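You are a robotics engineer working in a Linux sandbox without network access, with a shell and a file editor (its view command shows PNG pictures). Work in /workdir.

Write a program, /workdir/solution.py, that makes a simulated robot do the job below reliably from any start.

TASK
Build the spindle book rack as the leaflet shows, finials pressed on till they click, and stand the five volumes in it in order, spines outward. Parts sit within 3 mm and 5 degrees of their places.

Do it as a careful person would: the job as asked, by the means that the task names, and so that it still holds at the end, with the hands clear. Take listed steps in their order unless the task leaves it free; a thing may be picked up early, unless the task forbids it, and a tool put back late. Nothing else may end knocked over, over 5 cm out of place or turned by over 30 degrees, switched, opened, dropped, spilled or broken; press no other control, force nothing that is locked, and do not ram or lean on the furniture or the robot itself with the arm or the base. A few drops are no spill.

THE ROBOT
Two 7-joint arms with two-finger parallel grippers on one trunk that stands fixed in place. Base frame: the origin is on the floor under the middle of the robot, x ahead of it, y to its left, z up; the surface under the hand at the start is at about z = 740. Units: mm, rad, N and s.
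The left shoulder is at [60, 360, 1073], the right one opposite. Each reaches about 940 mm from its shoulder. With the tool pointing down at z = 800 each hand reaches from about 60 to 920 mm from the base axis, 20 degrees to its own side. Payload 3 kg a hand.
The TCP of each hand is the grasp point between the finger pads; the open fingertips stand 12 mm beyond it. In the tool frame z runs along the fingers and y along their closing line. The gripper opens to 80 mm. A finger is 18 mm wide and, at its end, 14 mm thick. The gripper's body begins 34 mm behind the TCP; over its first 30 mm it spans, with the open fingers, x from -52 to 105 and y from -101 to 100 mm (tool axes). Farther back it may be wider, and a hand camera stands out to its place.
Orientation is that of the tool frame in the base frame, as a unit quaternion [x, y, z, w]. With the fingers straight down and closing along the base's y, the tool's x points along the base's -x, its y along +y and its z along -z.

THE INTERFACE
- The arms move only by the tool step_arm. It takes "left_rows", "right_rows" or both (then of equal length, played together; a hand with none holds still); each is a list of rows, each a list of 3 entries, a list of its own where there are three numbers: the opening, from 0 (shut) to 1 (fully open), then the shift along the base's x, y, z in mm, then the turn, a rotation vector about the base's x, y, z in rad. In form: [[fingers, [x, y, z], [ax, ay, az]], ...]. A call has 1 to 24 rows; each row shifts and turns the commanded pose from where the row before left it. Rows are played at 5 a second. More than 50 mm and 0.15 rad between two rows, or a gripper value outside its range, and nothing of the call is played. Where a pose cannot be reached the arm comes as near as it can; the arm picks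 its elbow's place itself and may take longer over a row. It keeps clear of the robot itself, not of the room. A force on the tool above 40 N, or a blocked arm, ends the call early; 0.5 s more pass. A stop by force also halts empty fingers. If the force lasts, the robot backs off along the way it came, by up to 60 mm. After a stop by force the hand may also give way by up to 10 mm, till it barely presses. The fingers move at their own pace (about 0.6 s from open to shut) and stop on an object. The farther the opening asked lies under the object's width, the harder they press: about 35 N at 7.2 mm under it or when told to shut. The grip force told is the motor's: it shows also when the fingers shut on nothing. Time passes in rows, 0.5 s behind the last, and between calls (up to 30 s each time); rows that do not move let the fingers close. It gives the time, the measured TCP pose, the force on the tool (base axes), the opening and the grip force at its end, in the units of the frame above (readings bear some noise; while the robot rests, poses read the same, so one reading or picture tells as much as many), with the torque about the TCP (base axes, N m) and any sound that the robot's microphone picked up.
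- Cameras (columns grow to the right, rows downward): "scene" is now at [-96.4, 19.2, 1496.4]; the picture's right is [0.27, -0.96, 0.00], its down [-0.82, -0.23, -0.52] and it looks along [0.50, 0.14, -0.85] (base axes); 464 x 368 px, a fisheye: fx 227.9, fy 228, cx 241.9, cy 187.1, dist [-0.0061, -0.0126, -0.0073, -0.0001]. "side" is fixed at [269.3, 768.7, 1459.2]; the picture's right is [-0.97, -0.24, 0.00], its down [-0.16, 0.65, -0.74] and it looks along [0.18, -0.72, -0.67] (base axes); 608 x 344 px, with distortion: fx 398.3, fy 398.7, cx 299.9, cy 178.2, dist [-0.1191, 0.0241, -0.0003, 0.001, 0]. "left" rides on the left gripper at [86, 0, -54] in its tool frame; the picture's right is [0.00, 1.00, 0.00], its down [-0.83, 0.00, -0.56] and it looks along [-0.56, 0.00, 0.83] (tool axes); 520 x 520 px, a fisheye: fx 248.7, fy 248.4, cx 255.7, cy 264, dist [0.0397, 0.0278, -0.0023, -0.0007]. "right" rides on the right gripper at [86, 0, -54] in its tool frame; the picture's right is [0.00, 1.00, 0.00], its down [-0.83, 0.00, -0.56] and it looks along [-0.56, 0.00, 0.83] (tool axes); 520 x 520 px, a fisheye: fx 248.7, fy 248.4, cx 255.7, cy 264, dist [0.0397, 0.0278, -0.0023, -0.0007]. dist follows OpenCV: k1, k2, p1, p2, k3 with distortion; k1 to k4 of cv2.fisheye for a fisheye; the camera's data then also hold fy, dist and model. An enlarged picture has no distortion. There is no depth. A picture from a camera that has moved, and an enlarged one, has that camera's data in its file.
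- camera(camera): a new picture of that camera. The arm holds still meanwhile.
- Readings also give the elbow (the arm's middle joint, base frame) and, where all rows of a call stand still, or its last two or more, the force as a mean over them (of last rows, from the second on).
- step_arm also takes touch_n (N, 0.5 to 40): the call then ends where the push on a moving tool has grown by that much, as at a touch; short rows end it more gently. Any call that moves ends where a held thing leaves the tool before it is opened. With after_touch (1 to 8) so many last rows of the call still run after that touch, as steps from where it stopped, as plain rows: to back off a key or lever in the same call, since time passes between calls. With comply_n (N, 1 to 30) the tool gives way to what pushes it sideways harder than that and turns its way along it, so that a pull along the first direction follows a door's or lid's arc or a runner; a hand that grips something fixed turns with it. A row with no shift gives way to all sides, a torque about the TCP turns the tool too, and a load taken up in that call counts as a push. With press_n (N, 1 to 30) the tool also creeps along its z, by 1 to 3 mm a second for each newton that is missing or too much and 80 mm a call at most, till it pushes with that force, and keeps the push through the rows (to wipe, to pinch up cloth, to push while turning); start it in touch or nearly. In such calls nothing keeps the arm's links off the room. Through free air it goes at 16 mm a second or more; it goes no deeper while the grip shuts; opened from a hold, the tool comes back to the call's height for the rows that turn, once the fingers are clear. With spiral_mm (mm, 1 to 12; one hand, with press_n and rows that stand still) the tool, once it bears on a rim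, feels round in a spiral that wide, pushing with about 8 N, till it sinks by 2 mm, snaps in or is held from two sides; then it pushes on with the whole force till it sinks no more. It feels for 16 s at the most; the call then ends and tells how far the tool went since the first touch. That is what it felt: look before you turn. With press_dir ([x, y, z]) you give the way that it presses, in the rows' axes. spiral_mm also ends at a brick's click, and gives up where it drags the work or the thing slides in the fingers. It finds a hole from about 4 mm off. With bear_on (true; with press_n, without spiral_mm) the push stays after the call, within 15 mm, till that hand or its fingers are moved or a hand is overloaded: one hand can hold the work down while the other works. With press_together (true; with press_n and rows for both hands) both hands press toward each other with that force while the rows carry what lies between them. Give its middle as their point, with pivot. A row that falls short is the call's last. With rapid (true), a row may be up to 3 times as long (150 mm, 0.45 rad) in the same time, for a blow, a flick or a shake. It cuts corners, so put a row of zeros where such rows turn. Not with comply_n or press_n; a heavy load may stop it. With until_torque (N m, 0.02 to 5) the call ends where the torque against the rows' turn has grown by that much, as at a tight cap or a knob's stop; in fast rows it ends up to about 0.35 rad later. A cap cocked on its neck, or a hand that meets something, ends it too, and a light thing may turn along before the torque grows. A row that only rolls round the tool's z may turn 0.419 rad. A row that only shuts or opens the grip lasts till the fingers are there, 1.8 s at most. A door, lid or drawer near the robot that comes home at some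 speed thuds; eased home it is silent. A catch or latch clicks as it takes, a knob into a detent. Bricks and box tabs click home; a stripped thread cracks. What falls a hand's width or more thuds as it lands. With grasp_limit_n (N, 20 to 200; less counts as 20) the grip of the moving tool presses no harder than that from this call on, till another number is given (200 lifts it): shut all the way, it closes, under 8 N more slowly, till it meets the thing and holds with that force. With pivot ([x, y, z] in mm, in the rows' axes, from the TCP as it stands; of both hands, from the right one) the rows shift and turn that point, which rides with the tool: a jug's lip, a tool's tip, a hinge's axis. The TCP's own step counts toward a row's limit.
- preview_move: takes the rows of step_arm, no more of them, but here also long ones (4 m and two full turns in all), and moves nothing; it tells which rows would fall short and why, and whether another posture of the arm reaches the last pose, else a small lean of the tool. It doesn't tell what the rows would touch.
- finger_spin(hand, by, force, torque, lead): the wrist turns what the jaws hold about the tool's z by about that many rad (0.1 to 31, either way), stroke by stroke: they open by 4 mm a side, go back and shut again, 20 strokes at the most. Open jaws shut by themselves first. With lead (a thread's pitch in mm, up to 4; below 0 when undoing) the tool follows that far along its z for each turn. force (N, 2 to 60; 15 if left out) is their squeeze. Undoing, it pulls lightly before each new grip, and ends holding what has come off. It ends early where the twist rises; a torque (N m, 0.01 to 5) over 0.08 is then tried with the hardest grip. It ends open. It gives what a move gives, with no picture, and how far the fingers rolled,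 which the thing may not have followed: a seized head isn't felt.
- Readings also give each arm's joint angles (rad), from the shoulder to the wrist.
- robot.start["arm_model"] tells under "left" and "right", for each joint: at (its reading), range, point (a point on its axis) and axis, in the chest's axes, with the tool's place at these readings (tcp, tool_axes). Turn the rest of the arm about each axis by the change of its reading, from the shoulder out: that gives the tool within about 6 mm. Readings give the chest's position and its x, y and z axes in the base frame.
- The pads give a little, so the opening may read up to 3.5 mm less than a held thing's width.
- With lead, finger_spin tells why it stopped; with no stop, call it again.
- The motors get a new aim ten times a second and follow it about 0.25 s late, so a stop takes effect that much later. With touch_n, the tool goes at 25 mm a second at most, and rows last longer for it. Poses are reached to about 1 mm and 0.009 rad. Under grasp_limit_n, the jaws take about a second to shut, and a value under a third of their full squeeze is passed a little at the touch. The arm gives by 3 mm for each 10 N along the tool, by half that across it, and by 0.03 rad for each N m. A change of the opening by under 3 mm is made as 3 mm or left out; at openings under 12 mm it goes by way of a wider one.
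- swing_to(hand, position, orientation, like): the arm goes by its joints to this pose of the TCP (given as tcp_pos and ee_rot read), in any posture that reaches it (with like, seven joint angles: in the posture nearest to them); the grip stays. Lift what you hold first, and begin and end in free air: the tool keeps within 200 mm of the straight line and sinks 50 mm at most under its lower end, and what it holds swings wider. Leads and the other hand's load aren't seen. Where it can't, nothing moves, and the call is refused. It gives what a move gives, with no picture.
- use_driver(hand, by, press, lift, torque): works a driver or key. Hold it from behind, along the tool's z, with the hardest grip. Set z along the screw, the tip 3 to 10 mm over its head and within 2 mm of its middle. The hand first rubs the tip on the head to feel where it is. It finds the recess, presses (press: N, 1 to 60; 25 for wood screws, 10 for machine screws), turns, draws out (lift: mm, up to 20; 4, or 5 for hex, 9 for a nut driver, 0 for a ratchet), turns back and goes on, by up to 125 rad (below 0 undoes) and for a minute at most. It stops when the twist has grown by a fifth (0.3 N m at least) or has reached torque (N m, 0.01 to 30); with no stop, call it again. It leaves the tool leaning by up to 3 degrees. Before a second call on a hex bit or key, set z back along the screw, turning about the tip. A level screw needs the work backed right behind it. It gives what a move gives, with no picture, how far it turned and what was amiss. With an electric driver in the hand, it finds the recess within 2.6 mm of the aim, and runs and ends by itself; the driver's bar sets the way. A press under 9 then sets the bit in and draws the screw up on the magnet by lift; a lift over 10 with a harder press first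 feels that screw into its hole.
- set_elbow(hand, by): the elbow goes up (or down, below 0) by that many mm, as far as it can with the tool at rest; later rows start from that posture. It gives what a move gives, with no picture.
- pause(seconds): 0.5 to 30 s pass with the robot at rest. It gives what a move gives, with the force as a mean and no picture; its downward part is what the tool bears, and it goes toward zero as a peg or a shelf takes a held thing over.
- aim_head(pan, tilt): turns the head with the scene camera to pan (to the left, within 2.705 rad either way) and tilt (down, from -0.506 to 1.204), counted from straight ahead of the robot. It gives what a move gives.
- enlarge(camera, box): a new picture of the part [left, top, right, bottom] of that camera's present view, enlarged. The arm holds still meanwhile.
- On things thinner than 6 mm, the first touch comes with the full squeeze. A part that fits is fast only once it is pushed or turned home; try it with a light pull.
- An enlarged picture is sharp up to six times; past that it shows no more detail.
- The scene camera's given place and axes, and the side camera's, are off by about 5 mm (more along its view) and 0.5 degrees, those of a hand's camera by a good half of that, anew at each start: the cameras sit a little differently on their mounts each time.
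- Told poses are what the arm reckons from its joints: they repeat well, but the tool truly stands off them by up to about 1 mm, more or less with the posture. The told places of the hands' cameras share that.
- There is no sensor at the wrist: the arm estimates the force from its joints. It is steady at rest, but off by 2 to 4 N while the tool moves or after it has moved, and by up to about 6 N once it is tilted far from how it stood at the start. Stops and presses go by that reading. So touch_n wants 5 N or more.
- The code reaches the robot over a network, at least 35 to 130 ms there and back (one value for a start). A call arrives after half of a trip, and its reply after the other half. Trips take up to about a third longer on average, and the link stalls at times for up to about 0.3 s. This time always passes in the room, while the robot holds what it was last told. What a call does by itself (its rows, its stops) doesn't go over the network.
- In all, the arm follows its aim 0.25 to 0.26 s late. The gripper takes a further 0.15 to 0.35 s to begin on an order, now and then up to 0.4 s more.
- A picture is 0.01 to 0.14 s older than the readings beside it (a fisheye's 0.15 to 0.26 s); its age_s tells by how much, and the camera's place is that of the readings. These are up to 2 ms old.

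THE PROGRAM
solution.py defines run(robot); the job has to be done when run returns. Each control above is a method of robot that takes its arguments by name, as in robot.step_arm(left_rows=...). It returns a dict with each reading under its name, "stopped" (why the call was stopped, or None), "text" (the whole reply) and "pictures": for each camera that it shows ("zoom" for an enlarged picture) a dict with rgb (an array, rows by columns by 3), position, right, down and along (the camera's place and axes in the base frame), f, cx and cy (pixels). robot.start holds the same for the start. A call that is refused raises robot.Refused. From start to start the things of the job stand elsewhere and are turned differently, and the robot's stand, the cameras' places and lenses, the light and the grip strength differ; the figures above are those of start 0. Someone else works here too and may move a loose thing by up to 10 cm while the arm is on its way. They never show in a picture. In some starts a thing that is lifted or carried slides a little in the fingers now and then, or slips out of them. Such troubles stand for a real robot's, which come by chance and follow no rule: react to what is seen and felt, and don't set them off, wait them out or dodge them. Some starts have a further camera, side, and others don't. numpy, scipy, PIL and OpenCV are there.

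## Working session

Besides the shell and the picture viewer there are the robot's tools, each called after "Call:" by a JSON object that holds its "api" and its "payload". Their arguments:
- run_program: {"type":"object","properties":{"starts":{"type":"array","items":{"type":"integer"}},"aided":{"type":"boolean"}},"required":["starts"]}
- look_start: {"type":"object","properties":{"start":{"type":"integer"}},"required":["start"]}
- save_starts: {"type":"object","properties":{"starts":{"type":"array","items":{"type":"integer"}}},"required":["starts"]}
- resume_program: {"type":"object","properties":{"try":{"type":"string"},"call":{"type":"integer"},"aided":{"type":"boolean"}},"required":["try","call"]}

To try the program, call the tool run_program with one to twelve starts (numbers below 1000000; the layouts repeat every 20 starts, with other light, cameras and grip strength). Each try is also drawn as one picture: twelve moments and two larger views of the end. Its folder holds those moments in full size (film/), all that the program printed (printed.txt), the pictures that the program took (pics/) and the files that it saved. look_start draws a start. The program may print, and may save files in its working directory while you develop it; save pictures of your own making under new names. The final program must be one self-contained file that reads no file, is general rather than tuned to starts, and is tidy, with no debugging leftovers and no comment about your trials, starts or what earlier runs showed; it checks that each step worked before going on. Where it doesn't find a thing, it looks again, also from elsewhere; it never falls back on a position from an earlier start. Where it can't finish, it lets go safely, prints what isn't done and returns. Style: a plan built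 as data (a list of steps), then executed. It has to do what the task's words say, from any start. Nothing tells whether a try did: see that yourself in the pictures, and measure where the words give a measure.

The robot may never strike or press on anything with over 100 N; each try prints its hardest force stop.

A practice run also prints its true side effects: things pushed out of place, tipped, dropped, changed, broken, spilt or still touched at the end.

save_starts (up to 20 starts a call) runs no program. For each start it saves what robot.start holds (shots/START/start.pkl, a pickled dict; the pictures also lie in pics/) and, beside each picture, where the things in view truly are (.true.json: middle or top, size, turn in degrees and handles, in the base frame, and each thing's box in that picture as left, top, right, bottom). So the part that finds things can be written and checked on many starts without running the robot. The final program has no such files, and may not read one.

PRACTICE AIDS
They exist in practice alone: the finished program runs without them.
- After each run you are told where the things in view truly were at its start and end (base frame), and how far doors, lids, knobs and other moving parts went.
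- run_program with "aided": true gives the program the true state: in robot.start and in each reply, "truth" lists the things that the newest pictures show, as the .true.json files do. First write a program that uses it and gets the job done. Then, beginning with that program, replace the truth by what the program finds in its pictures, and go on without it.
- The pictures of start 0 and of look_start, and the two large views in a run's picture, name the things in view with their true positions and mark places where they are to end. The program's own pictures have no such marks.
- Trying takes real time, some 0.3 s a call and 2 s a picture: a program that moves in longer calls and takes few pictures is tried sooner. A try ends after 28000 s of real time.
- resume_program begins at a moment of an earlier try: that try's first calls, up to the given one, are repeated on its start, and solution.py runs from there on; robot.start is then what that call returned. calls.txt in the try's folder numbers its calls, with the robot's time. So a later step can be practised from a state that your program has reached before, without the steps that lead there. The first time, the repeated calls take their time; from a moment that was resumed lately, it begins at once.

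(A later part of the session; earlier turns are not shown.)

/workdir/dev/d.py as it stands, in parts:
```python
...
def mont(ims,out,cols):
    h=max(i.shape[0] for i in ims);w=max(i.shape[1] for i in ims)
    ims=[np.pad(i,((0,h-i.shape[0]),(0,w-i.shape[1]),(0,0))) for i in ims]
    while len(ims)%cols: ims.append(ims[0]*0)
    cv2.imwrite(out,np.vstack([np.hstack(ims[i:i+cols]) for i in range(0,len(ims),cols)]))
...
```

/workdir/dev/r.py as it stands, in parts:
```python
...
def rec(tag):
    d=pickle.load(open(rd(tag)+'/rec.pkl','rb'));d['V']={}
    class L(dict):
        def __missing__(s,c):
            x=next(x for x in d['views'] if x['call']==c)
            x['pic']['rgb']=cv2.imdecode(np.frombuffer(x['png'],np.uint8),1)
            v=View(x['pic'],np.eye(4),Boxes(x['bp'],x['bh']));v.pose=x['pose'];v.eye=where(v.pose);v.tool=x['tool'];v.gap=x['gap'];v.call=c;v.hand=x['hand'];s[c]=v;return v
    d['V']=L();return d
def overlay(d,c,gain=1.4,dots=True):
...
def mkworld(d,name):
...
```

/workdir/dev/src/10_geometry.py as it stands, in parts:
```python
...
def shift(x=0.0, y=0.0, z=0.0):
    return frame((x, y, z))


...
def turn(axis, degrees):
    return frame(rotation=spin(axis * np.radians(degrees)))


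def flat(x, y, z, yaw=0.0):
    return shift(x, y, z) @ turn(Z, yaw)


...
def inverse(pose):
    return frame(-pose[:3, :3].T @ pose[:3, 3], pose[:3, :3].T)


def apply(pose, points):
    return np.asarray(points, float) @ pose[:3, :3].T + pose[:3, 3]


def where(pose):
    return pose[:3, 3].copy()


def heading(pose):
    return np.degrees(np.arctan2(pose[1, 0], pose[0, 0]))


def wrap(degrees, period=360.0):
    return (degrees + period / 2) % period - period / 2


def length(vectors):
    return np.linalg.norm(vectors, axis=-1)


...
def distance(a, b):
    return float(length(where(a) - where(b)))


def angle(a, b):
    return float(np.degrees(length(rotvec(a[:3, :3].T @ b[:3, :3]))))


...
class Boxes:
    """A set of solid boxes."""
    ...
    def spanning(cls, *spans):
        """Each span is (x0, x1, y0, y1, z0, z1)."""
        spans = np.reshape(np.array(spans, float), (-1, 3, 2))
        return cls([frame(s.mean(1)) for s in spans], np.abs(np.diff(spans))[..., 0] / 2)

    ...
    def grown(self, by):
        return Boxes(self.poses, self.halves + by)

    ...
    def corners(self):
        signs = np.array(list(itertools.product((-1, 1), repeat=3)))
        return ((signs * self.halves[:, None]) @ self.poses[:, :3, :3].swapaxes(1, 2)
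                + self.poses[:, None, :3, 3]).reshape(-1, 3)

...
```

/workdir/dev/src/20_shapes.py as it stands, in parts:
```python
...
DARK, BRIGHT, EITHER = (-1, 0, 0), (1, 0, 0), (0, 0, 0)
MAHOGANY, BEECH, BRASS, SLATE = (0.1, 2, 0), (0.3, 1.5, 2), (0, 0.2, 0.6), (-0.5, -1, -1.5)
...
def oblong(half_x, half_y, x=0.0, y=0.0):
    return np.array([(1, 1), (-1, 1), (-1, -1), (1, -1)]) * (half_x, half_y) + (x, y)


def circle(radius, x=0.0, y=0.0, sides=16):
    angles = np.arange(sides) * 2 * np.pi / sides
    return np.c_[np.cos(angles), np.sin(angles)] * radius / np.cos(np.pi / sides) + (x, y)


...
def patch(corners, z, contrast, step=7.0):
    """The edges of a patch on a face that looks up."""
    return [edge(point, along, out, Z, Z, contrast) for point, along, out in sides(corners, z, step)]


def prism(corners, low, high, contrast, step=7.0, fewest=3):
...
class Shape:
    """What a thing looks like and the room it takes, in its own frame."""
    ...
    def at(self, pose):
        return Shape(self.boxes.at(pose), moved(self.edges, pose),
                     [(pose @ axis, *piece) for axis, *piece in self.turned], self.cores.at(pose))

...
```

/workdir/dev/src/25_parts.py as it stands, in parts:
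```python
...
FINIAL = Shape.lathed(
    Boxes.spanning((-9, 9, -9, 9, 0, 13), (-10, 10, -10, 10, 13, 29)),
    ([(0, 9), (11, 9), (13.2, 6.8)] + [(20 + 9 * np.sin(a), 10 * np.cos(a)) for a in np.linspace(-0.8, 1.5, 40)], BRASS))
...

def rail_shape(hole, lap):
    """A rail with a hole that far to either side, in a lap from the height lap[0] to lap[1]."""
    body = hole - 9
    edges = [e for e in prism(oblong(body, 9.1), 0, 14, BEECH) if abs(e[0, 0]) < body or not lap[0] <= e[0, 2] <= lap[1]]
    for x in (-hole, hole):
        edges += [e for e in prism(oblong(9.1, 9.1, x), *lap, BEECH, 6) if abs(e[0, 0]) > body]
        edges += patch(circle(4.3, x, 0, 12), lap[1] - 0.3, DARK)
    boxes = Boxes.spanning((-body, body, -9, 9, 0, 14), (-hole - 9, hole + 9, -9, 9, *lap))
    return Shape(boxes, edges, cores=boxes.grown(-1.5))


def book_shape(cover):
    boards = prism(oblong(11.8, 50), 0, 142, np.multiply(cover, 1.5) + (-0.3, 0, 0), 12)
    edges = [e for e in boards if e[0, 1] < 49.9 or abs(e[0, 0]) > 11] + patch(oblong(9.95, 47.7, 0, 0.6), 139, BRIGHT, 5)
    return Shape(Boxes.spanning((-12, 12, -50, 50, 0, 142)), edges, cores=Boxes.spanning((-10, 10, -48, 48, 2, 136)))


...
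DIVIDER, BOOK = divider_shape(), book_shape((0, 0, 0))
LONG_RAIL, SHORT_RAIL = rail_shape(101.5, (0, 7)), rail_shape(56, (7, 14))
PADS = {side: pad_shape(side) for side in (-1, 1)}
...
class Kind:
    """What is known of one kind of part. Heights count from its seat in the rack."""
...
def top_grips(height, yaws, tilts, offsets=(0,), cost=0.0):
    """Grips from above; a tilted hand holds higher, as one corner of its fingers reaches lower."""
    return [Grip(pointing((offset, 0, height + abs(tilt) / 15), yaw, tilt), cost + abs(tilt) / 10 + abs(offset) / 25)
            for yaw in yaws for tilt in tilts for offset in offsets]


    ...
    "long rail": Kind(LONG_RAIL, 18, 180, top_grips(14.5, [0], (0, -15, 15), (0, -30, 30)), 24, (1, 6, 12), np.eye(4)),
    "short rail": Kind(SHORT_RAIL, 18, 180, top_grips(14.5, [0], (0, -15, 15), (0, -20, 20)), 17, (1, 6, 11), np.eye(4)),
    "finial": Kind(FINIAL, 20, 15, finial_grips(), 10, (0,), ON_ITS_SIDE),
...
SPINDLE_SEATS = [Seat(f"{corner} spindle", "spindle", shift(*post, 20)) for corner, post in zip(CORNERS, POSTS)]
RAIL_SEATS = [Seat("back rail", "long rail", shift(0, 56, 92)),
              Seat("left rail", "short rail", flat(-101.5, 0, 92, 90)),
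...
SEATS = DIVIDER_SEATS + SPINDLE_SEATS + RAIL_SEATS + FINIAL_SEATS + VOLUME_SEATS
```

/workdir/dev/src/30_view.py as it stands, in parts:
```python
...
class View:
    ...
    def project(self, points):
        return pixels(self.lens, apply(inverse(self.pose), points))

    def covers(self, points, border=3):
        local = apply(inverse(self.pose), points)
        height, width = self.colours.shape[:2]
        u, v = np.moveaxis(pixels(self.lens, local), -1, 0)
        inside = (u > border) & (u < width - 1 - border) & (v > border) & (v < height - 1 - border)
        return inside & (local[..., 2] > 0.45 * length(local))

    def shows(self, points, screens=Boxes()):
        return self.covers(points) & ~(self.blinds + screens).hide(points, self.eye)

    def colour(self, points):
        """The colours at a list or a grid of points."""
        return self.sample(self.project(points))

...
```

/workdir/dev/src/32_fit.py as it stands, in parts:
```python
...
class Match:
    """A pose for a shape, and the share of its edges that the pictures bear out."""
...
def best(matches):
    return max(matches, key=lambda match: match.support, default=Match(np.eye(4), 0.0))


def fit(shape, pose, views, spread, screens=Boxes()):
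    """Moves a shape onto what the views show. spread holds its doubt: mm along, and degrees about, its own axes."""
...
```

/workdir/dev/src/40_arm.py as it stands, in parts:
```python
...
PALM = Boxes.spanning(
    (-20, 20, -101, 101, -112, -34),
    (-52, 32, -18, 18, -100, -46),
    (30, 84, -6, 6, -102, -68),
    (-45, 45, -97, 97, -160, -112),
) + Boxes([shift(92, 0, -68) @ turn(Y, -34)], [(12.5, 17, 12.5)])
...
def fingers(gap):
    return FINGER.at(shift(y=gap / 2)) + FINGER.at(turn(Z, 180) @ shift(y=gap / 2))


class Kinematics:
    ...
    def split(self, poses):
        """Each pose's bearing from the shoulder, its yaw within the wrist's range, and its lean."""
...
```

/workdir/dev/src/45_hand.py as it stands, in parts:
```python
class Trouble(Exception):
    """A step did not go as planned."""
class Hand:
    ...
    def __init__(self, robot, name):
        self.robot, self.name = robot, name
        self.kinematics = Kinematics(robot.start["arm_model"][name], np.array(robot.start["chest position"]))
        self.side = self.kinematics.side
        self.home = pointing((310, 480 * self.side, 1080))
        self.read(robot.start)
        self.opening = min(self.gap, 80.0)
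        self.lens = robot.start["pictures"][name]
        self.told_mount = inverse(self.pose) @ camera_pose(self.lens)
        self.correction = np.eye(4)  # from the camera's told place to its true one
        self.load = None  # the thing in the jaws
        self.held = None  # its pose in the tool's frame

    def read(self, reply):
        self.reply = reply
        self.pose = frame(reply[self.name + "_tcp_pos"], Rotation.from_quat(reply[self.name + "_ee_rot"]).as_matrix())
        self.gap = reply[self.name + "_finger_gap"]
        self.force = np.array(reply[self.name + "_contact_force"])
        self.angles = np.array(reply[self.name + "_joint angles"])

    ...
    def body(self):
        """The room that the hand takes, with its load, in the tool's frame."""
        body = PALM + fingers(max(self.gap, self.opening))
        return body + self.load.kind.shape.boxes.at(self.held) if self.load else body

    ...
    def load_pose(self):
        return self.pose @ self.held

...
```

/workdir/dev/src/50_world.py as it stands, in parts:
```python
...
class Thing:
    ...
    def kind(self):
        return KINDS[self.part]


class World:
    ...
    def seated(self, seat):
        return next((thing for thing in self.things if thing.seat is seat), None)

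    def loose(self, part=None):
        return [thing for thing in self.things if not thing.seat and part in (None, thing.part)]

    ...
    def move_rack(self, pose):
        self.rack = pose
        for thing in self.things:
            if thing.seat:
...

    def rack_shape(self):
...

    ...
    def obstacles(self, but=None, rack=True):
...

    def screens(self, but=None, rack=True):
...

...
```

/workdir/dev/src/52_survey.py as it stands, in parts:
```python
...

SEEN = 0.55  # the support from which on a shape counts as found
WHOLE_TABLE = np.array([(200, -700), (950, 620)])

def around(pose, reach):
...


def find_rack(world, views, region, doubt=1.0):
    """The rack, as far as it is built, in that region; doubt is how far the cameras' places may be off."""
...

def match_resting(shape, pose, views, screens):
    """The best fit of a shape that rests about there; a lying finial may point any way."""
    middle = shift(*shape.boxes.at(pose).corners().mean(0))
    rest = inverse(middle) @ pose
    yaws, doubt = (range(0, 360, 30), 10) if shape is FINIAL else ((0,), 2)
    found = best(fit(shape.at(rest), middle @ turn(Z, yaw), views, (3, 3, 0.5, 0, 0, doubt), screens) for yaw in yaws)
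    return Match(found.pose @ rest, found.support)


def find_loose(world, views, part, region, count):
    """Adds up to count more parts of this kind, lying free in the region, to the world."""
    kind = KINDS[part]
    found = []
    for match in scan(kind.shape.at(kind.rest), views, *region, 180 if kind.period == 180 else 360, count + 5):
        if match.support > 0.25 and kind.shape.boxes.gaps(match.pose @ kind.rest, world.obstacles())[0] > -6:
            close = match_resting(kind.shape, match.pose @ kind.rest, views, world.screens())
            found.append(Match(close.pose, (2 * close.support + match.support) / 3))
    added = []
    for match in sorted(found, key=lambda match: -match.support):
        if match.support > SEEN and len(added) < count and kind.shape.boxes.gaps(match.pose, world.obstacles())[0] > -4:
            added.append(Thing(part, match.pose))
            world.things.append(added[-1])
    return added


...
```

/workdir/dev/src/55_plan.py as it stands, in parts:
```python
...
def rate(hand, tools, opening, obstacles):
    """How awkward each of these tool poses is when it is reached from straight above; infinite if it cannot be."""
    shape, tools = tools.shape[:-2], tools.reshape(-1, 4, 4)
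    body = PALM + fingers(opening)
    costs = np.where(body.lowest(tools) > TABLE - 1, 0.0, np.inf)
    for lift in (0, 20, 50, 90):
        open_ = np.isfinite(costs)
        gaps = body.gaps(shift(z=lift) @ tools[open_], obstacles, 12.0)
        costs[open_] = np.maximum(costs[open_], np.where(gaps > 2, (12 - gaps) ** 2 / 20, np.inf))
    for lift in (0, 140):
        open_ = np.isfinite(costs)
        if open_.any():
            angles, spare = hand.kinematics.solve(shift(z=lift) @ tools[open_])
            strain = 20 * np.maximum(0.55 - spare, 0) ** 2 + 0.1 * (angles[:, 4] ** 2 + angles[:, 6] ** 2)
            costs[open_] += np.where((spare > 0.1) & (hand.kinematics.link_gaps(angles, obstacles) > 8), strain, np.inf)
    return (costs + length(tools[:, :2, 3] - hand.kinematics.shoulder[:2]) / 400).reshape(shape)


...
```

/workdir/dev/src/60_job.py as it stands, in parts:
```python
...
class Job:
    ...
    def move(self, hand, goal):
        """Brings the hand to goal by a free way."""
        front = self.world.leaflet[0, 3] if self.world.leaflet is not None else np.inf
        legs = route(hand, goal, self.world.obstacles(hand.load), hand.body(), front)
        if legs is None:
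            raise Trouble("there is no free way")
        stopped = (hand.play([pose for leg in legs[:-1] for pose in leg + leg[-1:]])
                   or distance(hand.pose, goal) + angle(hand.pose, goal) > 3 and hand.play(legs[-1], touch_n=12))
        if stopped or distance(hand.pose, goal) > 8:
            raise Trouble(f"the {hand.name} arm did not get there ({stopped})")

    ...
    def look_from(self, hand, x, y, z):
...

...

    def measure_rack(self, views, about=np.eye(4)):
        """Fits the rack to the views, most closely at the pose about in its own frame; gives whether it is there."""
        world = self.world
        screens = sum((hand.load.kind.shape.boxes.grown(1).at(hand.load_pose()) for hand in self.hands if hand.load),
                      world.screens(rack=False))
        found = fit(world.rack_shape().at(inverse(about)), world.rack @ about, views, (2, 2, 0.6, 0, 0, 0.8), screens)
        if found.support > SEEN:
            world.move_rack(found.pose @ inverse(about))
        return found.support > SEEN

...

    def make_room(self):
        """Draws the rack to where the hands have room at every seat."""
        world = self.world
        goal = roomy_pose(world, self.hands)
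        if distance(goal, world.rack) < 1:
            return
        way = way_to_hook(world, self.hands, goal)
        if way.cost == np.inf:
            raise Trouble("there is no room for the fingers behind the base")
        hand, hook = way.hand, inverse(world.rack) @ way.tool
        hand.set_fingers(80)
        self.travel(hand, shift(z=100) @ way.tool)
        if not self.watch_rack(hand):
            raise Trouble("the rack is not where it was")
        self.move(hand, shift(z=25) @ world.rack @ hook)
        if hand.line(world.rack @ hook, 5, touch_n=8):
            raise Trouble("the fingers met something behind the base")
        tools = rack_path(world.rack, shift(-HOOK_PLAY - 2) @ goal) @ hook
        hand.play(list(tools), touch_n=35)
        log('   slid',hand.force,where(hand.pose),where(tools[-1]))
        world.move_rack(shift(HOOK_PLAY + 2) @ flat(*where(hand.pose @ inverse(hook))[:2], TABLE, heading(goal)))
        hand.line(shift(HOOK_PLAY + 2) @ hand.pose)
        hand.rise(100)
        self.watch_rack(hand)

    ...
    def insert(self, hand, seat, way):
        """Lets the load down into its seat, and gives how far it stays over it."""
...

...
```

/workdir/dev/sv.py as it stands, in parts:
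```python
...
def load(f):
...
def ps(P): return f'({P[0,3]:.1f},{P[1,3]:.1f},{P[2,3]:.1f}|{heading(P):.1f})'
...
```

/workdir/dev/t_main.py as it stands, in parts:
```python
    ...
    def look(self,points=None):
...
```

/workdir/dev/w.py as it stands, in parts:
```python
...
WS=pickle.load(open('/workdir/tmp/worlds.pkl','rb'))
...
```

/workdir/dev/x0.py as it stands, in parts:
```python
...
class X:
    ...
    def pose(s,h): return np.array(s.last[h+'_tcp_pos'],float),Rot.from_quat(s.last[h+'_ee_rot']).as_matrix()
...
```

Call:
{"api": "resume_program", "payload": {"try": "022_start44", "call": 291, "aided": true}}

```text
start 44: the program ran to its end; ended at 479 s after 3 calls; force stops 0; side effects: none; picture: runs/023_start44/film.png
truly, at the start (base frame, mm): rack base middle [531.0, 10.0, 757.0], turned -86.0 degrees; spindle middle [597.0, -169.0, 796.0], turned -6.0 degrees; spindle middle [592.0, -219.0, 796.0], turned -6.0 degrees; spindle middle [587.0, -268.0, 796.0], turned -6.0 degrees; spindle middle [582.0, -318.0, 796.0], turned -6.0 degrees; long rail middle [408.0, 46.0, 747.0], turned -85.0 degrees; short rail middle [321.0, 140.0, 747.0], turned 169.0 degrees; short rail middle [302.0, -346.0, 747.0], turned -7.0 degrees; divider middle [459.0, -204.0, 784.0], turned -90.0 degrees; divider middle [459.0, -252.0, 784.0], turned -90.0 degrees; divider middle [459.0, -300.0, 784.0], turned -90.0 degrees; divider middle [459.0, -348.0, 784.0], turned -90.0 degrees; red volume middle [557.0, 336.0, 817.0], turned -89.0 degrees; blue volume middle [424.0, 234.0, 817.0], turned -89.0 degrees; yellow volume middle [559.0, 270.0, 817.0], turned -89.0 degrees; green volume middle [561.0, 204.0, 817.0], turned -89.0 degrees
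truly, at the end (base frame, mm): rack base middle [508.0, 9.0, 757.0], turned -86.0 degrees; spindle middle [458.0, -97.0, 808.0], turned 19.0 degrees; spindle middle [445.0, 107.0, 808.0], turned 34.0 degrees; spindle middle [570.0, -89.0, 808.0], turned 18.0 degrees; spindle middle [556.0, 114.0, 808.0], turned 34.0 degrees; long rail middle [564.0, 13.0, 839.0], turned -86.0 degrees; short rail middle [501.0, 110.0, 840.0], turned 94.0 degrees; short rail middle [302.0, -346.0, 747.0], turned -7.0 degrees; divider middle [495.0, 68.0, 796.0], turned -86.0 degrees; divider middle [498.0, 28.0, 796.0], turned -86.0 degrees; divider middle [501.0, -11.0, 796.0], turned -86.0 degrees; divider middle [503.0, -51.0, 796.0], turned -86.0 degrees; red volume middle [557.0, 336.0, 817.0], turned -89.0 degrees; blue volume middle [424.0, 234.0, 817.0], turned -89.0 degrees; yellow volume middle [559.0, 270.0, 817.0], turned -89.0 degrees; green volume middle [561.0, 204.0, 817.0], turned -89.0 degrees
Traceback (most recent call last):
  File "solution.py", line 1753, in run
    job.travel(L,pointing(c+(0,-130,130),90,-30))
    ~~~~~~~~~~^^^^^^^^^^^^^^^^^^^^^^^^^^^^^^^^^^^
  File "solution.py", line 1309, in travel
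    self.move(hand, goal)
    ~~~~~~~~~^^^^^^^^^^^^
  File "solution.py", line 1296, in move
    raise Trouble("there is no free way")
<run_path>.Trouble: there is no free way
```

```bash
cd /workdir && cat runs/023*/log.txt; python3 - <<'EOF'
import sys;sys.path.insert(0,'dev')
from r import *
d=rec('023');print([v['call'] for v in d['views']])
mont([overlay(d,v['call'],dots=False) for v in d['views']],'tmp/o.png',1)
EOF
```

```text
[294]
```

View /workdir/tmp/o.png

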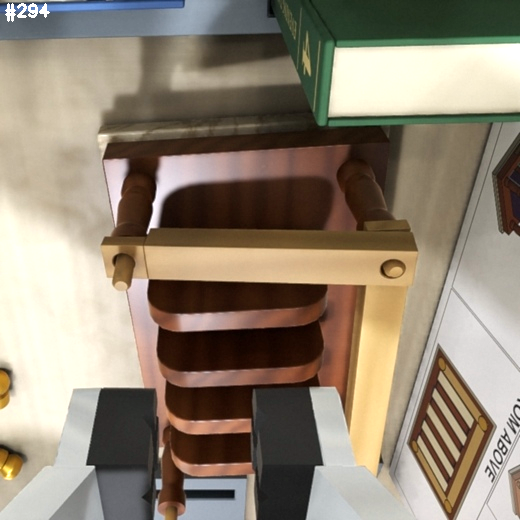

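```bash
cd /workdir; grep -A1 'grasp short' runs/*/log.txt | grep resting | cut -c1-100; ls runs; python3 - <<'EOF'
import sys;sys.path.insert(0,'dev')
from r import *
d=rec('022');ims=[overlay(d,269,dots=False),overlay(d,275,dots=False)]
d=rec('018_start44');W,h=mkworld(d,'clear')
for t in W.loose('short rail'):
    for x in d['views']:
        v=d['V'][x['call']]
        if x['call']<50 and v.covers(where(t.pose),30) and length(v.eye-where(t.pose))<400 and v.lens.get('model')=='fisheye':
            p=v.project(where(t.pose)).astype(int);im=cv2.getRectSubPix(v.lens['rgb'][:,:,::-1].copy(),(130,130),tuple(map(float,p)))
            ims.append(cv2.resize(im,(520,520),interpolation=cv2.INTER_CUBIC))
print(len(ims));mont([cv2.resize(i,(390,390),interpolation=cv2.INTER_AREA) for i in ims[:8]],'tmp/o.png',4)
EOF
```

```text
runs/014_start51/log.txt-   fit match_resting @57 s0.89 d[1.2, 0.1, -0.1] r[0.0, 0.0, 0.1]
runs/022_start44/log.txt-  resting @269 s0.88 d[0.6, 1.2, -0.5] r[0.0, 0.0, -0.1]
002_start4
003_start4
004_start9
005_start4
006_start4
007_start4
008_start4
009_start4
010_start24
010_start35
011_start21
011_start22
011_start23
011_start25
011_start32
011_start38
012_start40
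012_start51
013_start40
013_start51
014_start42
014_start51
015_start42
016_start42
017_start42
018_start41
018_start44
018_start51
019_start44
020_start44
021_start44
022_start44
023_start44
10
```

View /workdir/tmp/o.png

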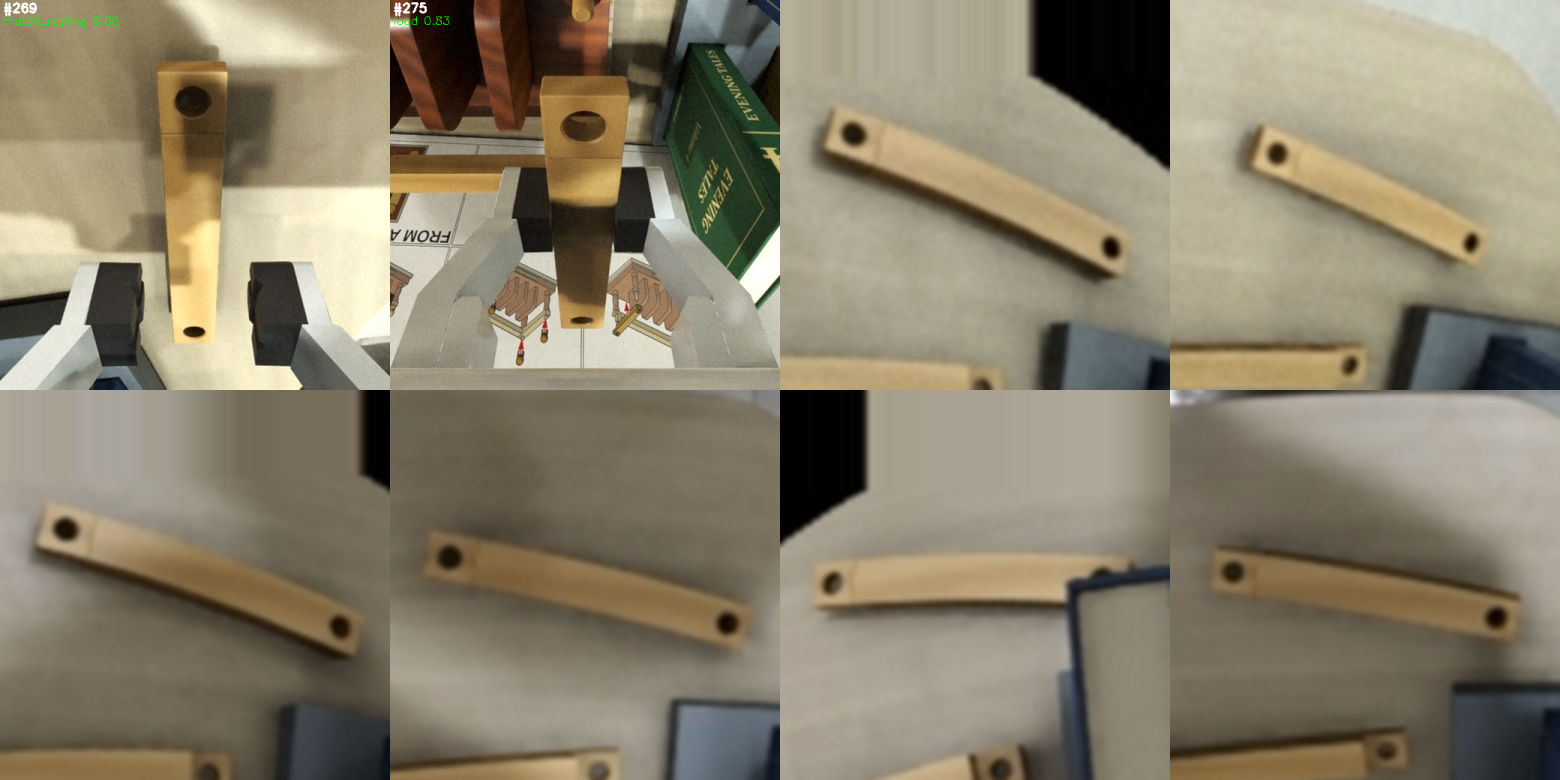

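```bash
cd /workdir && cat dev/sv.py | head -50; cat dev/w.py | head -40; ls runs/011_start21 runs/012_start40 runs/013_start40 runs/014_start42
```

```text
from d import *
def load(f):
    d=pickle.load(open(f,'rb'));vs=[]
    for x in d['views']:
        v=View(x['pic'],np.eye(4),Boxes(x['bp'],x['bh']));v.pose=x['pose'];v.eye=where(v.pose);vs.append(v)
    d['vs']=vs;return d
def ps(P): return f'({P[0,3]:.1f},{P[1,3]:.1f},{P[2,3]:.1f}|{heading(P):.1f})'
def topmap(d,out=None,size=700):
    im=np.full((size,size*13//9,3),255,np.uint8);k=size/900
    def px(p): return np.stack([(650-p[...,1])*k,(1100-p[...,0])*k],-1).round().astype(np.int32)
    def bx(B,col):
        for i in range(len(B.poses)):
            c=B[i:i+1].corners();cv2.polylines(im,[cv2.convexHull(px(c))],True,col,1,cv2.LINE_AA)
    for s in d['spots']: cv2.circle(im,tuple(px(s).tolist()),1,(150,200,150),-1)
    bx(Boxes(*d['holders']),(90,90,90));bx(Boxes(*d['backdrop']),(200,150,150));bx(BASE.boxes.at(d['rack']),(0,0,160))
    C=dict(red=(0,0,255),blue=(255,0,0),yellow=(0,200,230),green=(0,160,0),purple=(160,0,160))
    for p,P in d['things']: bx(KINDS[p].shape.boxes.at(P),C.get(p.split()[0],(0,100,180)))
    if out: cv2.imwrite(out,im)
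    return im
# offline worlds built from truth
from d import *
WS=pickle.load(open('/workdir/tmp/worlds.pkl','rb'))
class Rob: pass
def world(n):
    w=WS[n];r=Rob();r.start=w['start'];hands=[Hand(r,'right'),Hand(r,'left')];W=World();d=w
    W.rack=tp(T(d,'rack base')[0])
    for t in w['truth']:
        if t['name'] in KINDS:W.things.append(Thing(t['name'],tp(t)@turn(Z,90 if t['name']=='short rail' else 0)))
    W.things.append(Thing('purple volume',W.loose('blue volume')[0].pose@shift(-66)))
    def ground(ts,yaw):
        c=np.mean([where(t.pose) for t in ts],0);return flat(c[0],c[1],740,heading(ts[0].pose)+yaw)
    G=W.loose('yellow volume')[0].pose@shift(0,-68,-6)
    W.holders=HOLDERS['divider'][0].at(ground(W.loose('divider'),0))+HOLDERS['spindle'][0].at(ground(W.loose('spindle'),90))+HOLDERS['volume'][0].at(G)
    sx=np.mean([t.pose[0,3] for t in W.loose('spindle')]);Tx=50*round((sx-590)/50)
    ly=np.mean([t.pose[1,3] for t in W.loose('spindle')])+250
    W.leaflet=flat(631+Tx,ly,740);W.backdrop=LEAFLET.boxes.at(W.leaflet)+WALL.boxes.at(W.leaflet@shift(100))
    k=0
    for P in w['fin']:
        if FINIAL.boxes.gaps(P@ON_ITS_SIDE,W.obstacles())[0]>0: W.things.append(Thing('finial',P@ON_ITS_SIDE))
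    W.spots=np.array([(x,y) for x in np.arange(300+Tx,700+Tx,30) for y in np.arange(-650,ly+200,30)])
    return W,hands
runs/011_start21:
calls.txt
data.pkl
film
film.png
pics
printed.txt
solution.py

runs/012_start40:
film
film.png
log.txt
pics
printed.txt
solution.py

runs/013_start40:
calls.txt
film
film.png
log.txt
pics
printed.txt
solution.py
survey.pkl

runs/014_start42:
calls.txt
film
film.png
log.txt
pics
printed.txt
rec.pkl
solution.py
```

```bash
cd /workdir && python3 - <<'EOF'
import re
p='dev/src/25_parts.py';s=open(p).read()
a=s.index('def rail_shape');b=s.index('def book_shape')
s=s[:a]+'''def rail_shape(hole, laps):
    """A rail with a hole that far to either side. laps gives, for each halved end, the heights that it spans."""
    low, high = (side * (hole - 9 if side in laps else hole + 9.1) for side in (-1, 1))
    edges = prism(oblong((high - low) / 2, 9.1, (high + low) / 2), 0, 14, BEECH)
    spans = [(low, high, -9, 9, 0, 14)]
    for side, (foot, top) in laps.items():
        edges = [e for e in edges if side * e[0, 0] < hole - 9.1 or not foot <= e[0, 2] <= top]
        edges += [e for e in prism(oblong(9.1, 9.1, side * hole), foot, top, BEECH, 6) if side * e[0, 0] > hole - 9]
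        spans.append((side * (hole - 12), side * (hole + 9), -9, 9, foot, top))
    for side in (-1, 1):
        edges += patch(circle(4.3, side * hole, 0, 12), laps.get(side, (0, 14))[1] - 0.3, DARK)
    return Shape(Boxes.spanning(*spans), edges, cores=Boxes.spanning(*spans).grown(-1.5))


'''+s[b:]
s=s.replace("LONG_RAIL, SHORT_RAIL = rail_shape(101.5, (0, 7)), rail_shape(56, (7, 14))","LONG_RAIL, SHORT_RAIL = rail_shape(101.5, {-1: (0, 7), 1: (0, 7)}), rail_shape(56, {1: (7, 14)})")
s=s.replace('"short rail": Kind(SHORT_RAIL, 18, 180, top_grips(14.5, [0], (0, -15, 15), (0, -20, 20))','"short rail": Kind(SHORT_RAIL, 18, 360, top_grips(14.5, [0, 180], (0, -15, 15), (0, -20, 20))')
open(p,'w').write(s)
EOF
cat > tmp/t5.py <<'EOF'
import sys;sys.path.insert(0,'/workdir/dev')
from r import *
from w import WS
def seam(pose,views,screens):
    out=[]
    for side in (1,-1):
        pts=apply(pose,[[(side*x,y,14) for y in np.arange(-6,6.1,1)] for x in np.arange(42,52.1,.25)])
        tot=[]
        for v in views:
            if v.shows(pts[::8,::4],screens).all():
                prof=v.colour(pts)[...,0].mean(1)
                mm=length(v.project(pts[-1,0])-v.project(pts[0,0]))/10
                k=8
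                dip=np.minimum(prof[:-2*k],prof[2*k:])-prof[k:-k]
                dip2=(prof[:-2*k]+prof[2*k:])/2-prof[k:-k]
                tot.append((round(float(mm),1),round(float(dip[6:-6].max()*100),1),round(float(dip2[6:-6].max()*100),1)))
        out.append(tot)
    return out
for tag in ['014_start42','014_start51','018_start41','018_start44','018_start51']:
    d=rec(tag);W,h=mkworld(d,'clear');n=int(tag.split('start')[1])%20
    vs=[d['V'][x['call']] for x in d['views'] if x['call']<=[s for nn,s in d['states'] if nn=='clear'][0]['call'] and d['V'][x['call']].lens.get('model')=='fisheye'][1:]
    for t in W.loose('short rail'):
        T_=[q for q in WS[n]['truth'] if q['name']=='short rail' and length(np.array(q['centre'][:2])-where(t.pose)[:2])<20]
        if not T_:continue
        P=t.pose if abs(wrap(T_[0]['yaw']+90-heading(t.pose)))<90 else t.pose@turn(Z,180)
        ms=[fit(SHORT_RAIL,P@turn(Z,y),vs,(3,3,.5,0,0,2),W.screens(t)) for y in (0,180)]
        a,b=seam(ms[0].pose,vs,W.screens(t))
        print(tag,[round(m.support,3) for m in ms]);print('   ',a);print('   ',b)
d=rec('022');W,h=mkworld(d,'left rail');t=min(W.loose('short rail'),key=lambda t:abs(t.pose[1,3]-140))
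for y in (0,180):
    m=fit(SHORT_RAIL,t.pose@turn(Z,y),[d['V'][269]],(3,3,.5,0,0,2));print(ps(m.pose),m.support,seam(m.pose,[d['V'][269]],Boxes()))
EOF
python3 tmp/t5.py
```

```text
014_start42 [0.735, 0.731]
    [(0.9, 7.4, 7.8), (0.6, 4.3, 4.5), (0.8, 4.6, 4.8), (0.6, -0.1, 0.9), (0.4, -2.1, -0.3)]
    [(0.9, -0.1, 0.4), (0.5, -1.0, -1.0), (0.8, 0.0, 0.2), (0.7, -1.3, -0.1), (0.5, -1.0, -0.2)]
014_start42 [0.723, 0.703]
    [(0.6, 1.8, 4.5), (0.5, 0.2, 1.2), (0.9, 2.5, 3.5), (0.9, 1.4, 3.4), (0.8, -0.6, 1.8)]
    [(0.8, -0.6, 0.1), (0.6, -0.8, 0.0), (0.9, -0.5, -0.0), (1.0, 0.0, 0.2), (0.7, -1.7, -1.0), (0.7, -0.7, -0.5)]
014_start51 [0.794, 0.785]
    [(0.9, 6.3, 6.8), (0.4, 0.5, 0.5), (0.7, 3.0, 3.2), (0.8, 6.0, 7.0), (0.6, 4.4, 4.6)]
    [(0.7, -0.1, 0.1), (0.6, -0.0, 0.2), (0.9, 0.2, 0.6), (0.8, 0.1, 0.3)]
014_start51 [0.79, 0.774]
    [(0.8, 3.8, 5.2), (0.9, 7.0, 8.7), (0.8, 2.2, 4.7), (0.6, 0.6, 3.0), (0.5, -2.6, 1.2), (0.7, 0.3, 3.3), (0.6, 3.1, 3.6), (0.8, 5.0, 6.5), (0.4, -0.3, 2.0)]
    [(0.9, -0.1, 0.5), (1.0, 0.4, 0.9), (0.7, -0.8, 0.1), (0.4, -3.3, -2.8), (0.7, -0.2, 0.7), (0.7, 0.9, 0.9), (1.0, -0.4, 0.0), (0.6, -0.7, -0.1)]
018_start41 [0.821, 0.793]
    [(1.0, 1.7, 3.5), (0.8, 0.3, 2.1), (0.7, -1.3, 0.4), (1.0, 1.1, 3.1), (0.8, 0.5, 2.1), (0.7, -0.2, 2.4)]
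    [(0.9, 0.5, 0.7), (0.5, 0.2, 0.2), (0.8, -0.1, 0.5), (0.7, -1.2, 0.1), (0.6, -0.4, -0.2)]
018_start41 [0.817, 0.791]
    [(0.6, 2.7, 3.0), (0.9, 6.2, 6.4), (0.9, 0.8, 1.4), (0.9, 0.4, 1.2), (0.6, 3.5, 3.8)]
    [(0.6, 0.3, 0.4), (0.7, -0.4, -0.3), (1.0, 0.9, 0.9), (0.8, -0.8, -0.0), (0.7, 1.5, 1.7), (0.7, -0.5, 0.3), (0.6, -0.2, -0.0), (0.4, -0.6, -0.1), (0.4, -1.0, -0.7)]
018_start44 [0.759, 0.743]
    [(0.9, 3.6, 5.1), (0.7, 2.5, 2.9), (0.5, -1.8, 0.3), (0.9, 5.0, 5.3), (0.9, 2.8, 3.9), (0.7, 1.2, 2.6), (0.8, 1.9, 3.2)]
    [(0.8, -0.4, -0.2), (0.6, -1.3, -0.9), (0.4, -0.8, -0.4), (0.8, -0.3, -0.2), (0.8, 0.2, 0.2), (0.8, 0.4, 0.5)]
018_start44 [0.755, 0.727]
    [(0.6, 2.7, 2.8), (0.9, 2.4, 2.6), (0.8, 1.3, 2.1), (0.7, 1.8, 2.1)]
    [(0.5, -0.4, -0.2), (0.8, 0.2, 0.4), (0.9, 0.0, 0.5), (0.5, -1.3, -1.2)]
018_start51 [0.806, 0.786]
    [(0.9, 4.3, 4.5), (0.4, -1.0, 0.2), (0.7, 2.0, 2.2), (0.8, 6.7, 7.0), (0.7, 4.6, 4.7)]
    [(0.7, -0.2, 0.5), (0.6, -0.6, 0.3), (0.9, 1.0, 1.6), (0.8, 0.3, 0.5)]
018_start51 [0.769, 0.754]
    [(0.8, 5.8, 7.5), (0.8, 4.3, 5.7), (0.9, 3.8, 6.3), (0.6, -1.6, 1.1), (0.5, -2.3, 0.4), (0.8, -1.4, 1.7), (0.8, 4.2, 4.9), (0.6, 2.4, 3.4), (0.5, -0.5, 0.9)]
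    [(0.9, 0.6, 0.8), (0.9, 0.8, 0.8), (0.7, -0.3, 0.5), (0.4, -2.2, -1.5), (0.7, -0.0, 0.6), (0.9, -0.8, 0.3), (0.7, -0.1, 0.1), (0.6, -1.6, -0.2)]
(320.6,140.6,738.9|79.1) 0.7922753514470281 [[(1.8, 0.0, 0.3)], [(4.0, 8.4, 9.7)]]
(320.6,140.9,738.8|-100.9) 0.8396254589683131 [[(4.0, 9.4, 10.5)], [(1.8, 0.0, 0.3)]]
```

```bash
cd /workdir && python3 - <<'EOF'
p='dev/src/52_survey.py';s=open(p).read()
a=s.index('def match_resting');b=s.index('def find_loose')
s=s[:a]+'''def seam(pose, views, screens):
    """How plainly the fine line shows that parts the lap of a short rail at this pose from its body."""
    points = apply(pose, [[(x, y, 14) for y in range(-6, 7)] for x in np.arange(43.5, 50.6, 0.25)])
    profiles = [view.colour(points)[..., 0].mean(1) for view in views if view.shows(points[::7, ::4], screens).all()]
    return sum(max(0.0, (np.minimum(p[:-16], p[16:]) - p[8:-8]).max()) for p in profiles) / max(len(profiles), 1)


def match_resting(shape, pose, views, screens):
    """The best fit of a shape that rests about there. A finial may point any way, a short rail either way."""
    middle = shift(*shape.boxes.at(pose).corners().mean(0))
    rest = inverse(middle) @ pose
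    yaws = range(0, 360, 30 if shape is FINIAL else 180 if shape is SHORT_RAIL else 360)
    spread = (3, 3, 0.5, 0, 0, 10 if shape is FINIAL else 2)
    matches = [fit(shape.at(rest), middle @ turn(Z, yaw), views, spread, screens) for yaw in yaws]
    if shape is SHORT_RAIL:
        matches = [max(matches, key=lambda match: match.support + 3 * seam(match.pose @ rest, views, screens))]
    return Match(best(matches).pose @ rest, best(matches).support)


'''+s[b:]
s=s.replace("*region, 180 if kind.period == 180 else 360, count + 5)","*region, 360 if kind.shape is FINIAL else 180, count + 5)")
open(p,'w').write(s)
EOF
cat > tmp/t6.py <<'EOF'
import sys;sys.path.insert(0,'/workdir/dev')
from r import *
d=rec('022');rng=np.random.default_rng(1)
for step,calls in [('divider 1',(83,86,88)),('divider 4',(147,150)),('back rail',(256,258,260)),('left rail',(276,278,284,286))]:
    W,h=mkworld(d,step);nxt=SEATS[[s.name for s in SEATS].index(step)+1].name;W2,_=mkworld(d,nxt);W.move_rack(W2.rack)
    for c in calls:
        v=d['V'][c];sh=W.rack_shape();t=W2.seated(SEATS[[s.name for s in SEATS].index(step)])
        scr=W.screens(rack=False)
        good=fit(sh,W.rack,[v],(2,2,.6,0,0,.8),scr).support;bad=[]
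        for k in range(14):
            r=rng.uniform(12,60);a=rng.uniform(0,6.3);P=W.rack@flat(r*np.cos(a),r*np.sin(a),0,rng.normal()*5)
            if k<2:P=W.rack@shift(39.2*(1-2*k))
            bad.append(fit(sh,P,[v],(2,2,.6,0,0,.8),scr).support)
        print(step,c,v.lens.get('model'),round(good,2),np.round(bad[:2],2),np.round(sorted(bad[2:])[::-1][:5],2))
EOF
python3 tmp/t6.py
```

```text
divider 1 83 fisheye 0.8 [0.49 0.42] [0.43 0.39 0.38 0.3  0.29]
divider 1 86 None 0.73 [0.53 0.41] [0.27 0.2  0.17 0.16 0.15]
divider 1 88 None 0.74 [0.56 0.4 ] [0.33 0.26 0.26 0.19 0.19]
divider 4 147 fisheye 0.65 [0.32 0.41] [0.28 0.24 0.22 0.21 0.19]
divider 4 150 None 0.62 [0.28 0.29] [0.19 0.19 0.17 0.17 0.17]
back rail 256 fisheye 0.41 [0.19 0.26] [0.18 0.17 0.15 0.14 0.13]
back rail 258 None 0.4 [0.21 0.28] [0.22 0.16 0.15 0.14 0.14]
back rail 260 None 0.4 [0.23 0.28] [0.28 0.2  0.18 0.17 0.17]
left rail 276 fisheye 0.49 [0.32 0.32] [0.25 0.24 0.24 0.22 0.19]
left rail 278 None 0.33 [0.3  0.27] [0.22 0.21 0.18 0.18 0.17]
left rail 284 None 0.37 [0.34 0.27] [0.2  0.2  0.19 0.19 0.19]
left rail 286 None 0.35 [0.37 0.27] [0.35 0.29 0.27 0.26 0.24]
```

```bash
cd /workdir && cat > tmp/t7.py <<'EOF'
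import sys;sys.path.insert(0,'/workdir/dev')
from r import *
d=rec('022');ims=[]
for c in (256,258,276,150):
    ims.append(overlay(d,c))
mont(ims,'tmp/o.png',2)
print([(n,s['call'],ps(s['rack'])) for n,s in d['states']][-6:])
EOF
python3 tmp/t7.py
```

```text
[('front left spindle', 202, '(506.7,7.9,740.2|-86.0)'), ('front right spindle', 223, '(507.4,9.3,739.8|-86.2)'), ('back rail', 244, '(506.2,8.3,739.9|-85.9)'), ('left rail', 265, '(508.3,8.8,740.0|-86.3)'), ('right rail', 291, '(506.7,9.0,740.0|-86.2)'), ('end', 311, '(506.7,9.0,740.0|-86.2)')]
```

View /workdir/tmp/o.png

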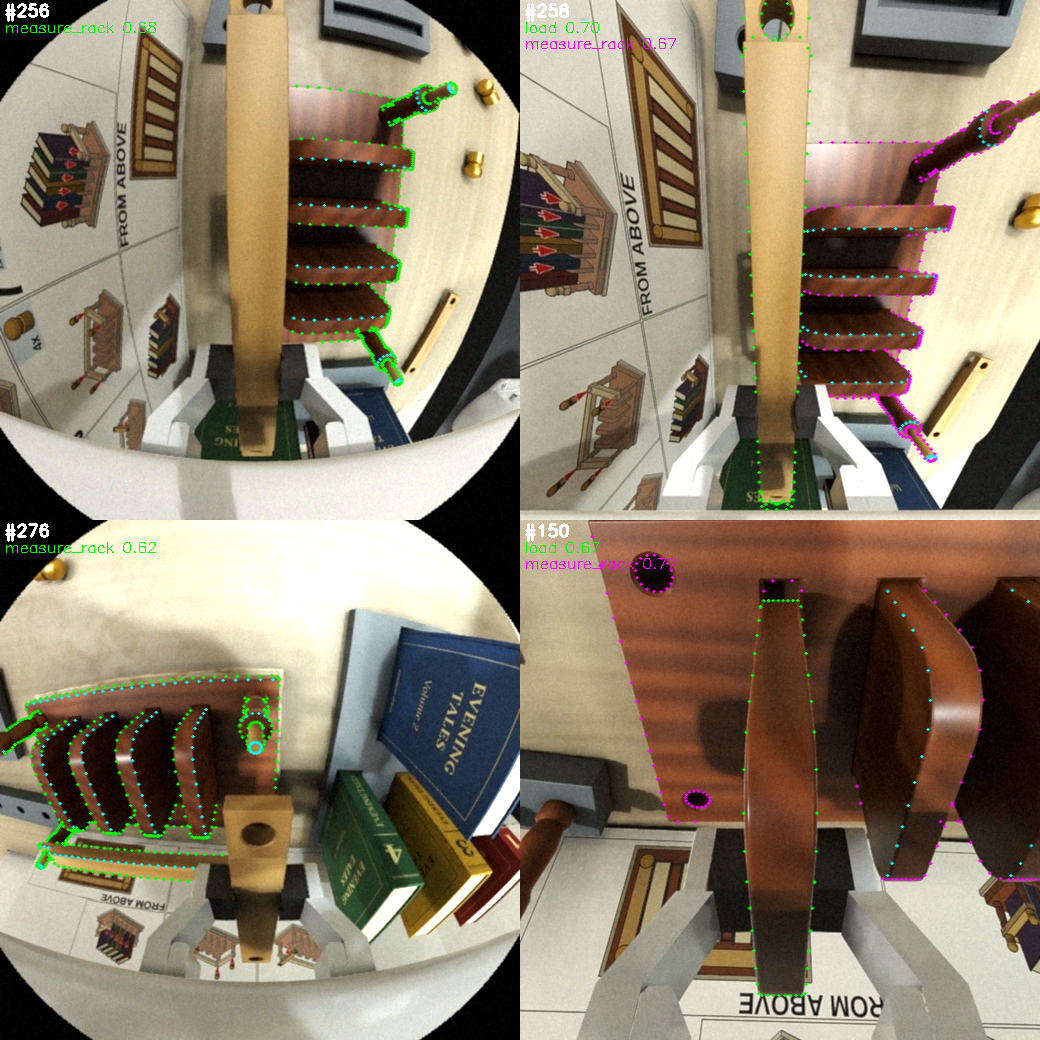

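```bash
cd /workdir && python3 - <<'EOF'
def sub(p,a,b,n=1):
    s=open(p).read();assert s.count(a)>=1,(p,a);open(p,'w').write(s.replace(a,b) if n==0 else s.replace(a,b,n))
open('dev/ed.py','w').write('''def sub(p,a,b,n=1):
    import glob
    p=p if '/' in p else glob.glob(f'/workdir/dev/src/{p}*')[0]
    s=open(p).read();assert s.count(a)>=1,(p,a);open(p,'w').write(s.replace(a,b) if n==0 else s.replace(a,b,n))
def between(p,a,b,new):
    import glob
    p=p if '/' in p else glob.glob(f'/workdir/dev/src/{p}*')[0]
    s=open(p).read();i=s.index(a);j=s.index(b,i) if b else len(s);open(p,'w').write(s[:i]+new+s[j:])
''')
import sys;sys.path.insert(0,'dev')
from ed import *
sub('45',"        self.read(robot.start)\n","""        self.other_arm = Boxes.spanning((-60, 400, -330 * self.side, -620 * self.side, 1020, 1600),
                                        (-60, 180, -250 * self.side, -470 * self.side, 700, 1500))  # when it is parked
        self.read(robot.start)
""")
sub('55',"    shape, tools = tools.shape[:-2], tools.reshape(-1, 4, 4)\n    body = PALM + fingers(opening)\n","    shape, tools = tools.shape[:-2], tools.reshape(-1, 4, 4)\n    body, obstacles = PALM + fingers(opening), obstacles + hand.other_arm\n")
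sub('60',"self.world.obstacles(hand.load), hand.body(), front)","self.world.obstacles(hand.load) + hand.other_arm, hand.body(), front)")
sub('52',"SEEN = 0.55  # the support from which on a shape counts as found\n","SEEN, GLIMPSED = 0.55, 0.4  # the support from which on a shape counts as found, and as being where it should be\n")
between('60',"    def measure_rack","    def make_room",'''    def measure_rack(self, views, about=np.eye(4), enough=GLIMPSED):
        """Fits the rack to the views, most closely at the pose about in its own frame; gives whether it is there."""
        world = self.world
        screens = sum((hand.load.kind.shape.boxes.grown(1).at(hand.load_pose()) for hand in self.hands if hand.load),
                      world.screens(rack=False))
        found = fit(world.rack_shape().at(inverse(about)), world.rack @ about, views, (2, 2, 0.6, 0, 0, 0.8), screens)
        if found.support > enough:
            world.move_rack(found.pose @ inverse(about))
        return found.support > enough

    def watch_rack(self, hand):
        """Looks whether the rack stands where it stood, and else for where it has gone."""
        world, before = self.world, self.world.rack
        views = [hand.look()]
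        if not self.measure_rack(views, enough=SEEN):
            found = find_rack(world, views, around(before, 130))
            for dx, dy in ((-130, 0), (-40, 100), (-40, -100)):
                if found.support < (GLIMPSED if distance(found.pose, before) < 5 else SEEN):
                    views.append(self.look_from(hand, *where(before)[:2] + (dx, dy), 1080))
                    found = find_rack(world, views, around(before, 130))
            if found.support < GLIMPSED:
                raise Trouble("the rack is not to be seen")
            world.move_rack(found.pose)
        return len(views) == 1 and distance(before, world.rack) < 5 and angle(before, world.rack) < 2

''')
EOF
grep -n "def find_rack" -A12 dev/src/52_survey.py
```

```text
11:def find_rack(world, views, region, doubt=1.0):
12-    """The rack, as far as it is built, in that region; doubt is how far the cameras' places may be off."""
13-    shape = world.rack_shape()
14-    spread = (3 * doubt, 3 * doubt, doubt, 0, 0, 1.5)
15-    found = best(fit(shape, match.pose @ turned, views, spread, world.screens(rack=False))
16-                 for match in scan(BASE, views, *region, count=3)
17-                 for turned in (np.eye(4), shift(0, -16) @ turn(Z, 180), turn(Z, 180)))
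18-    return Match(flat(*where(found.pose)[:2], TABLE, heading(found.pose)), found.support)
19-
20-
21-def calibrate_camera(hand, rack, base_views, finger_views):
22-    """Finds where the hand's camera truly sits, from how it shows the finger pads and the level base."""
23-    mount = hand.told_mount
```

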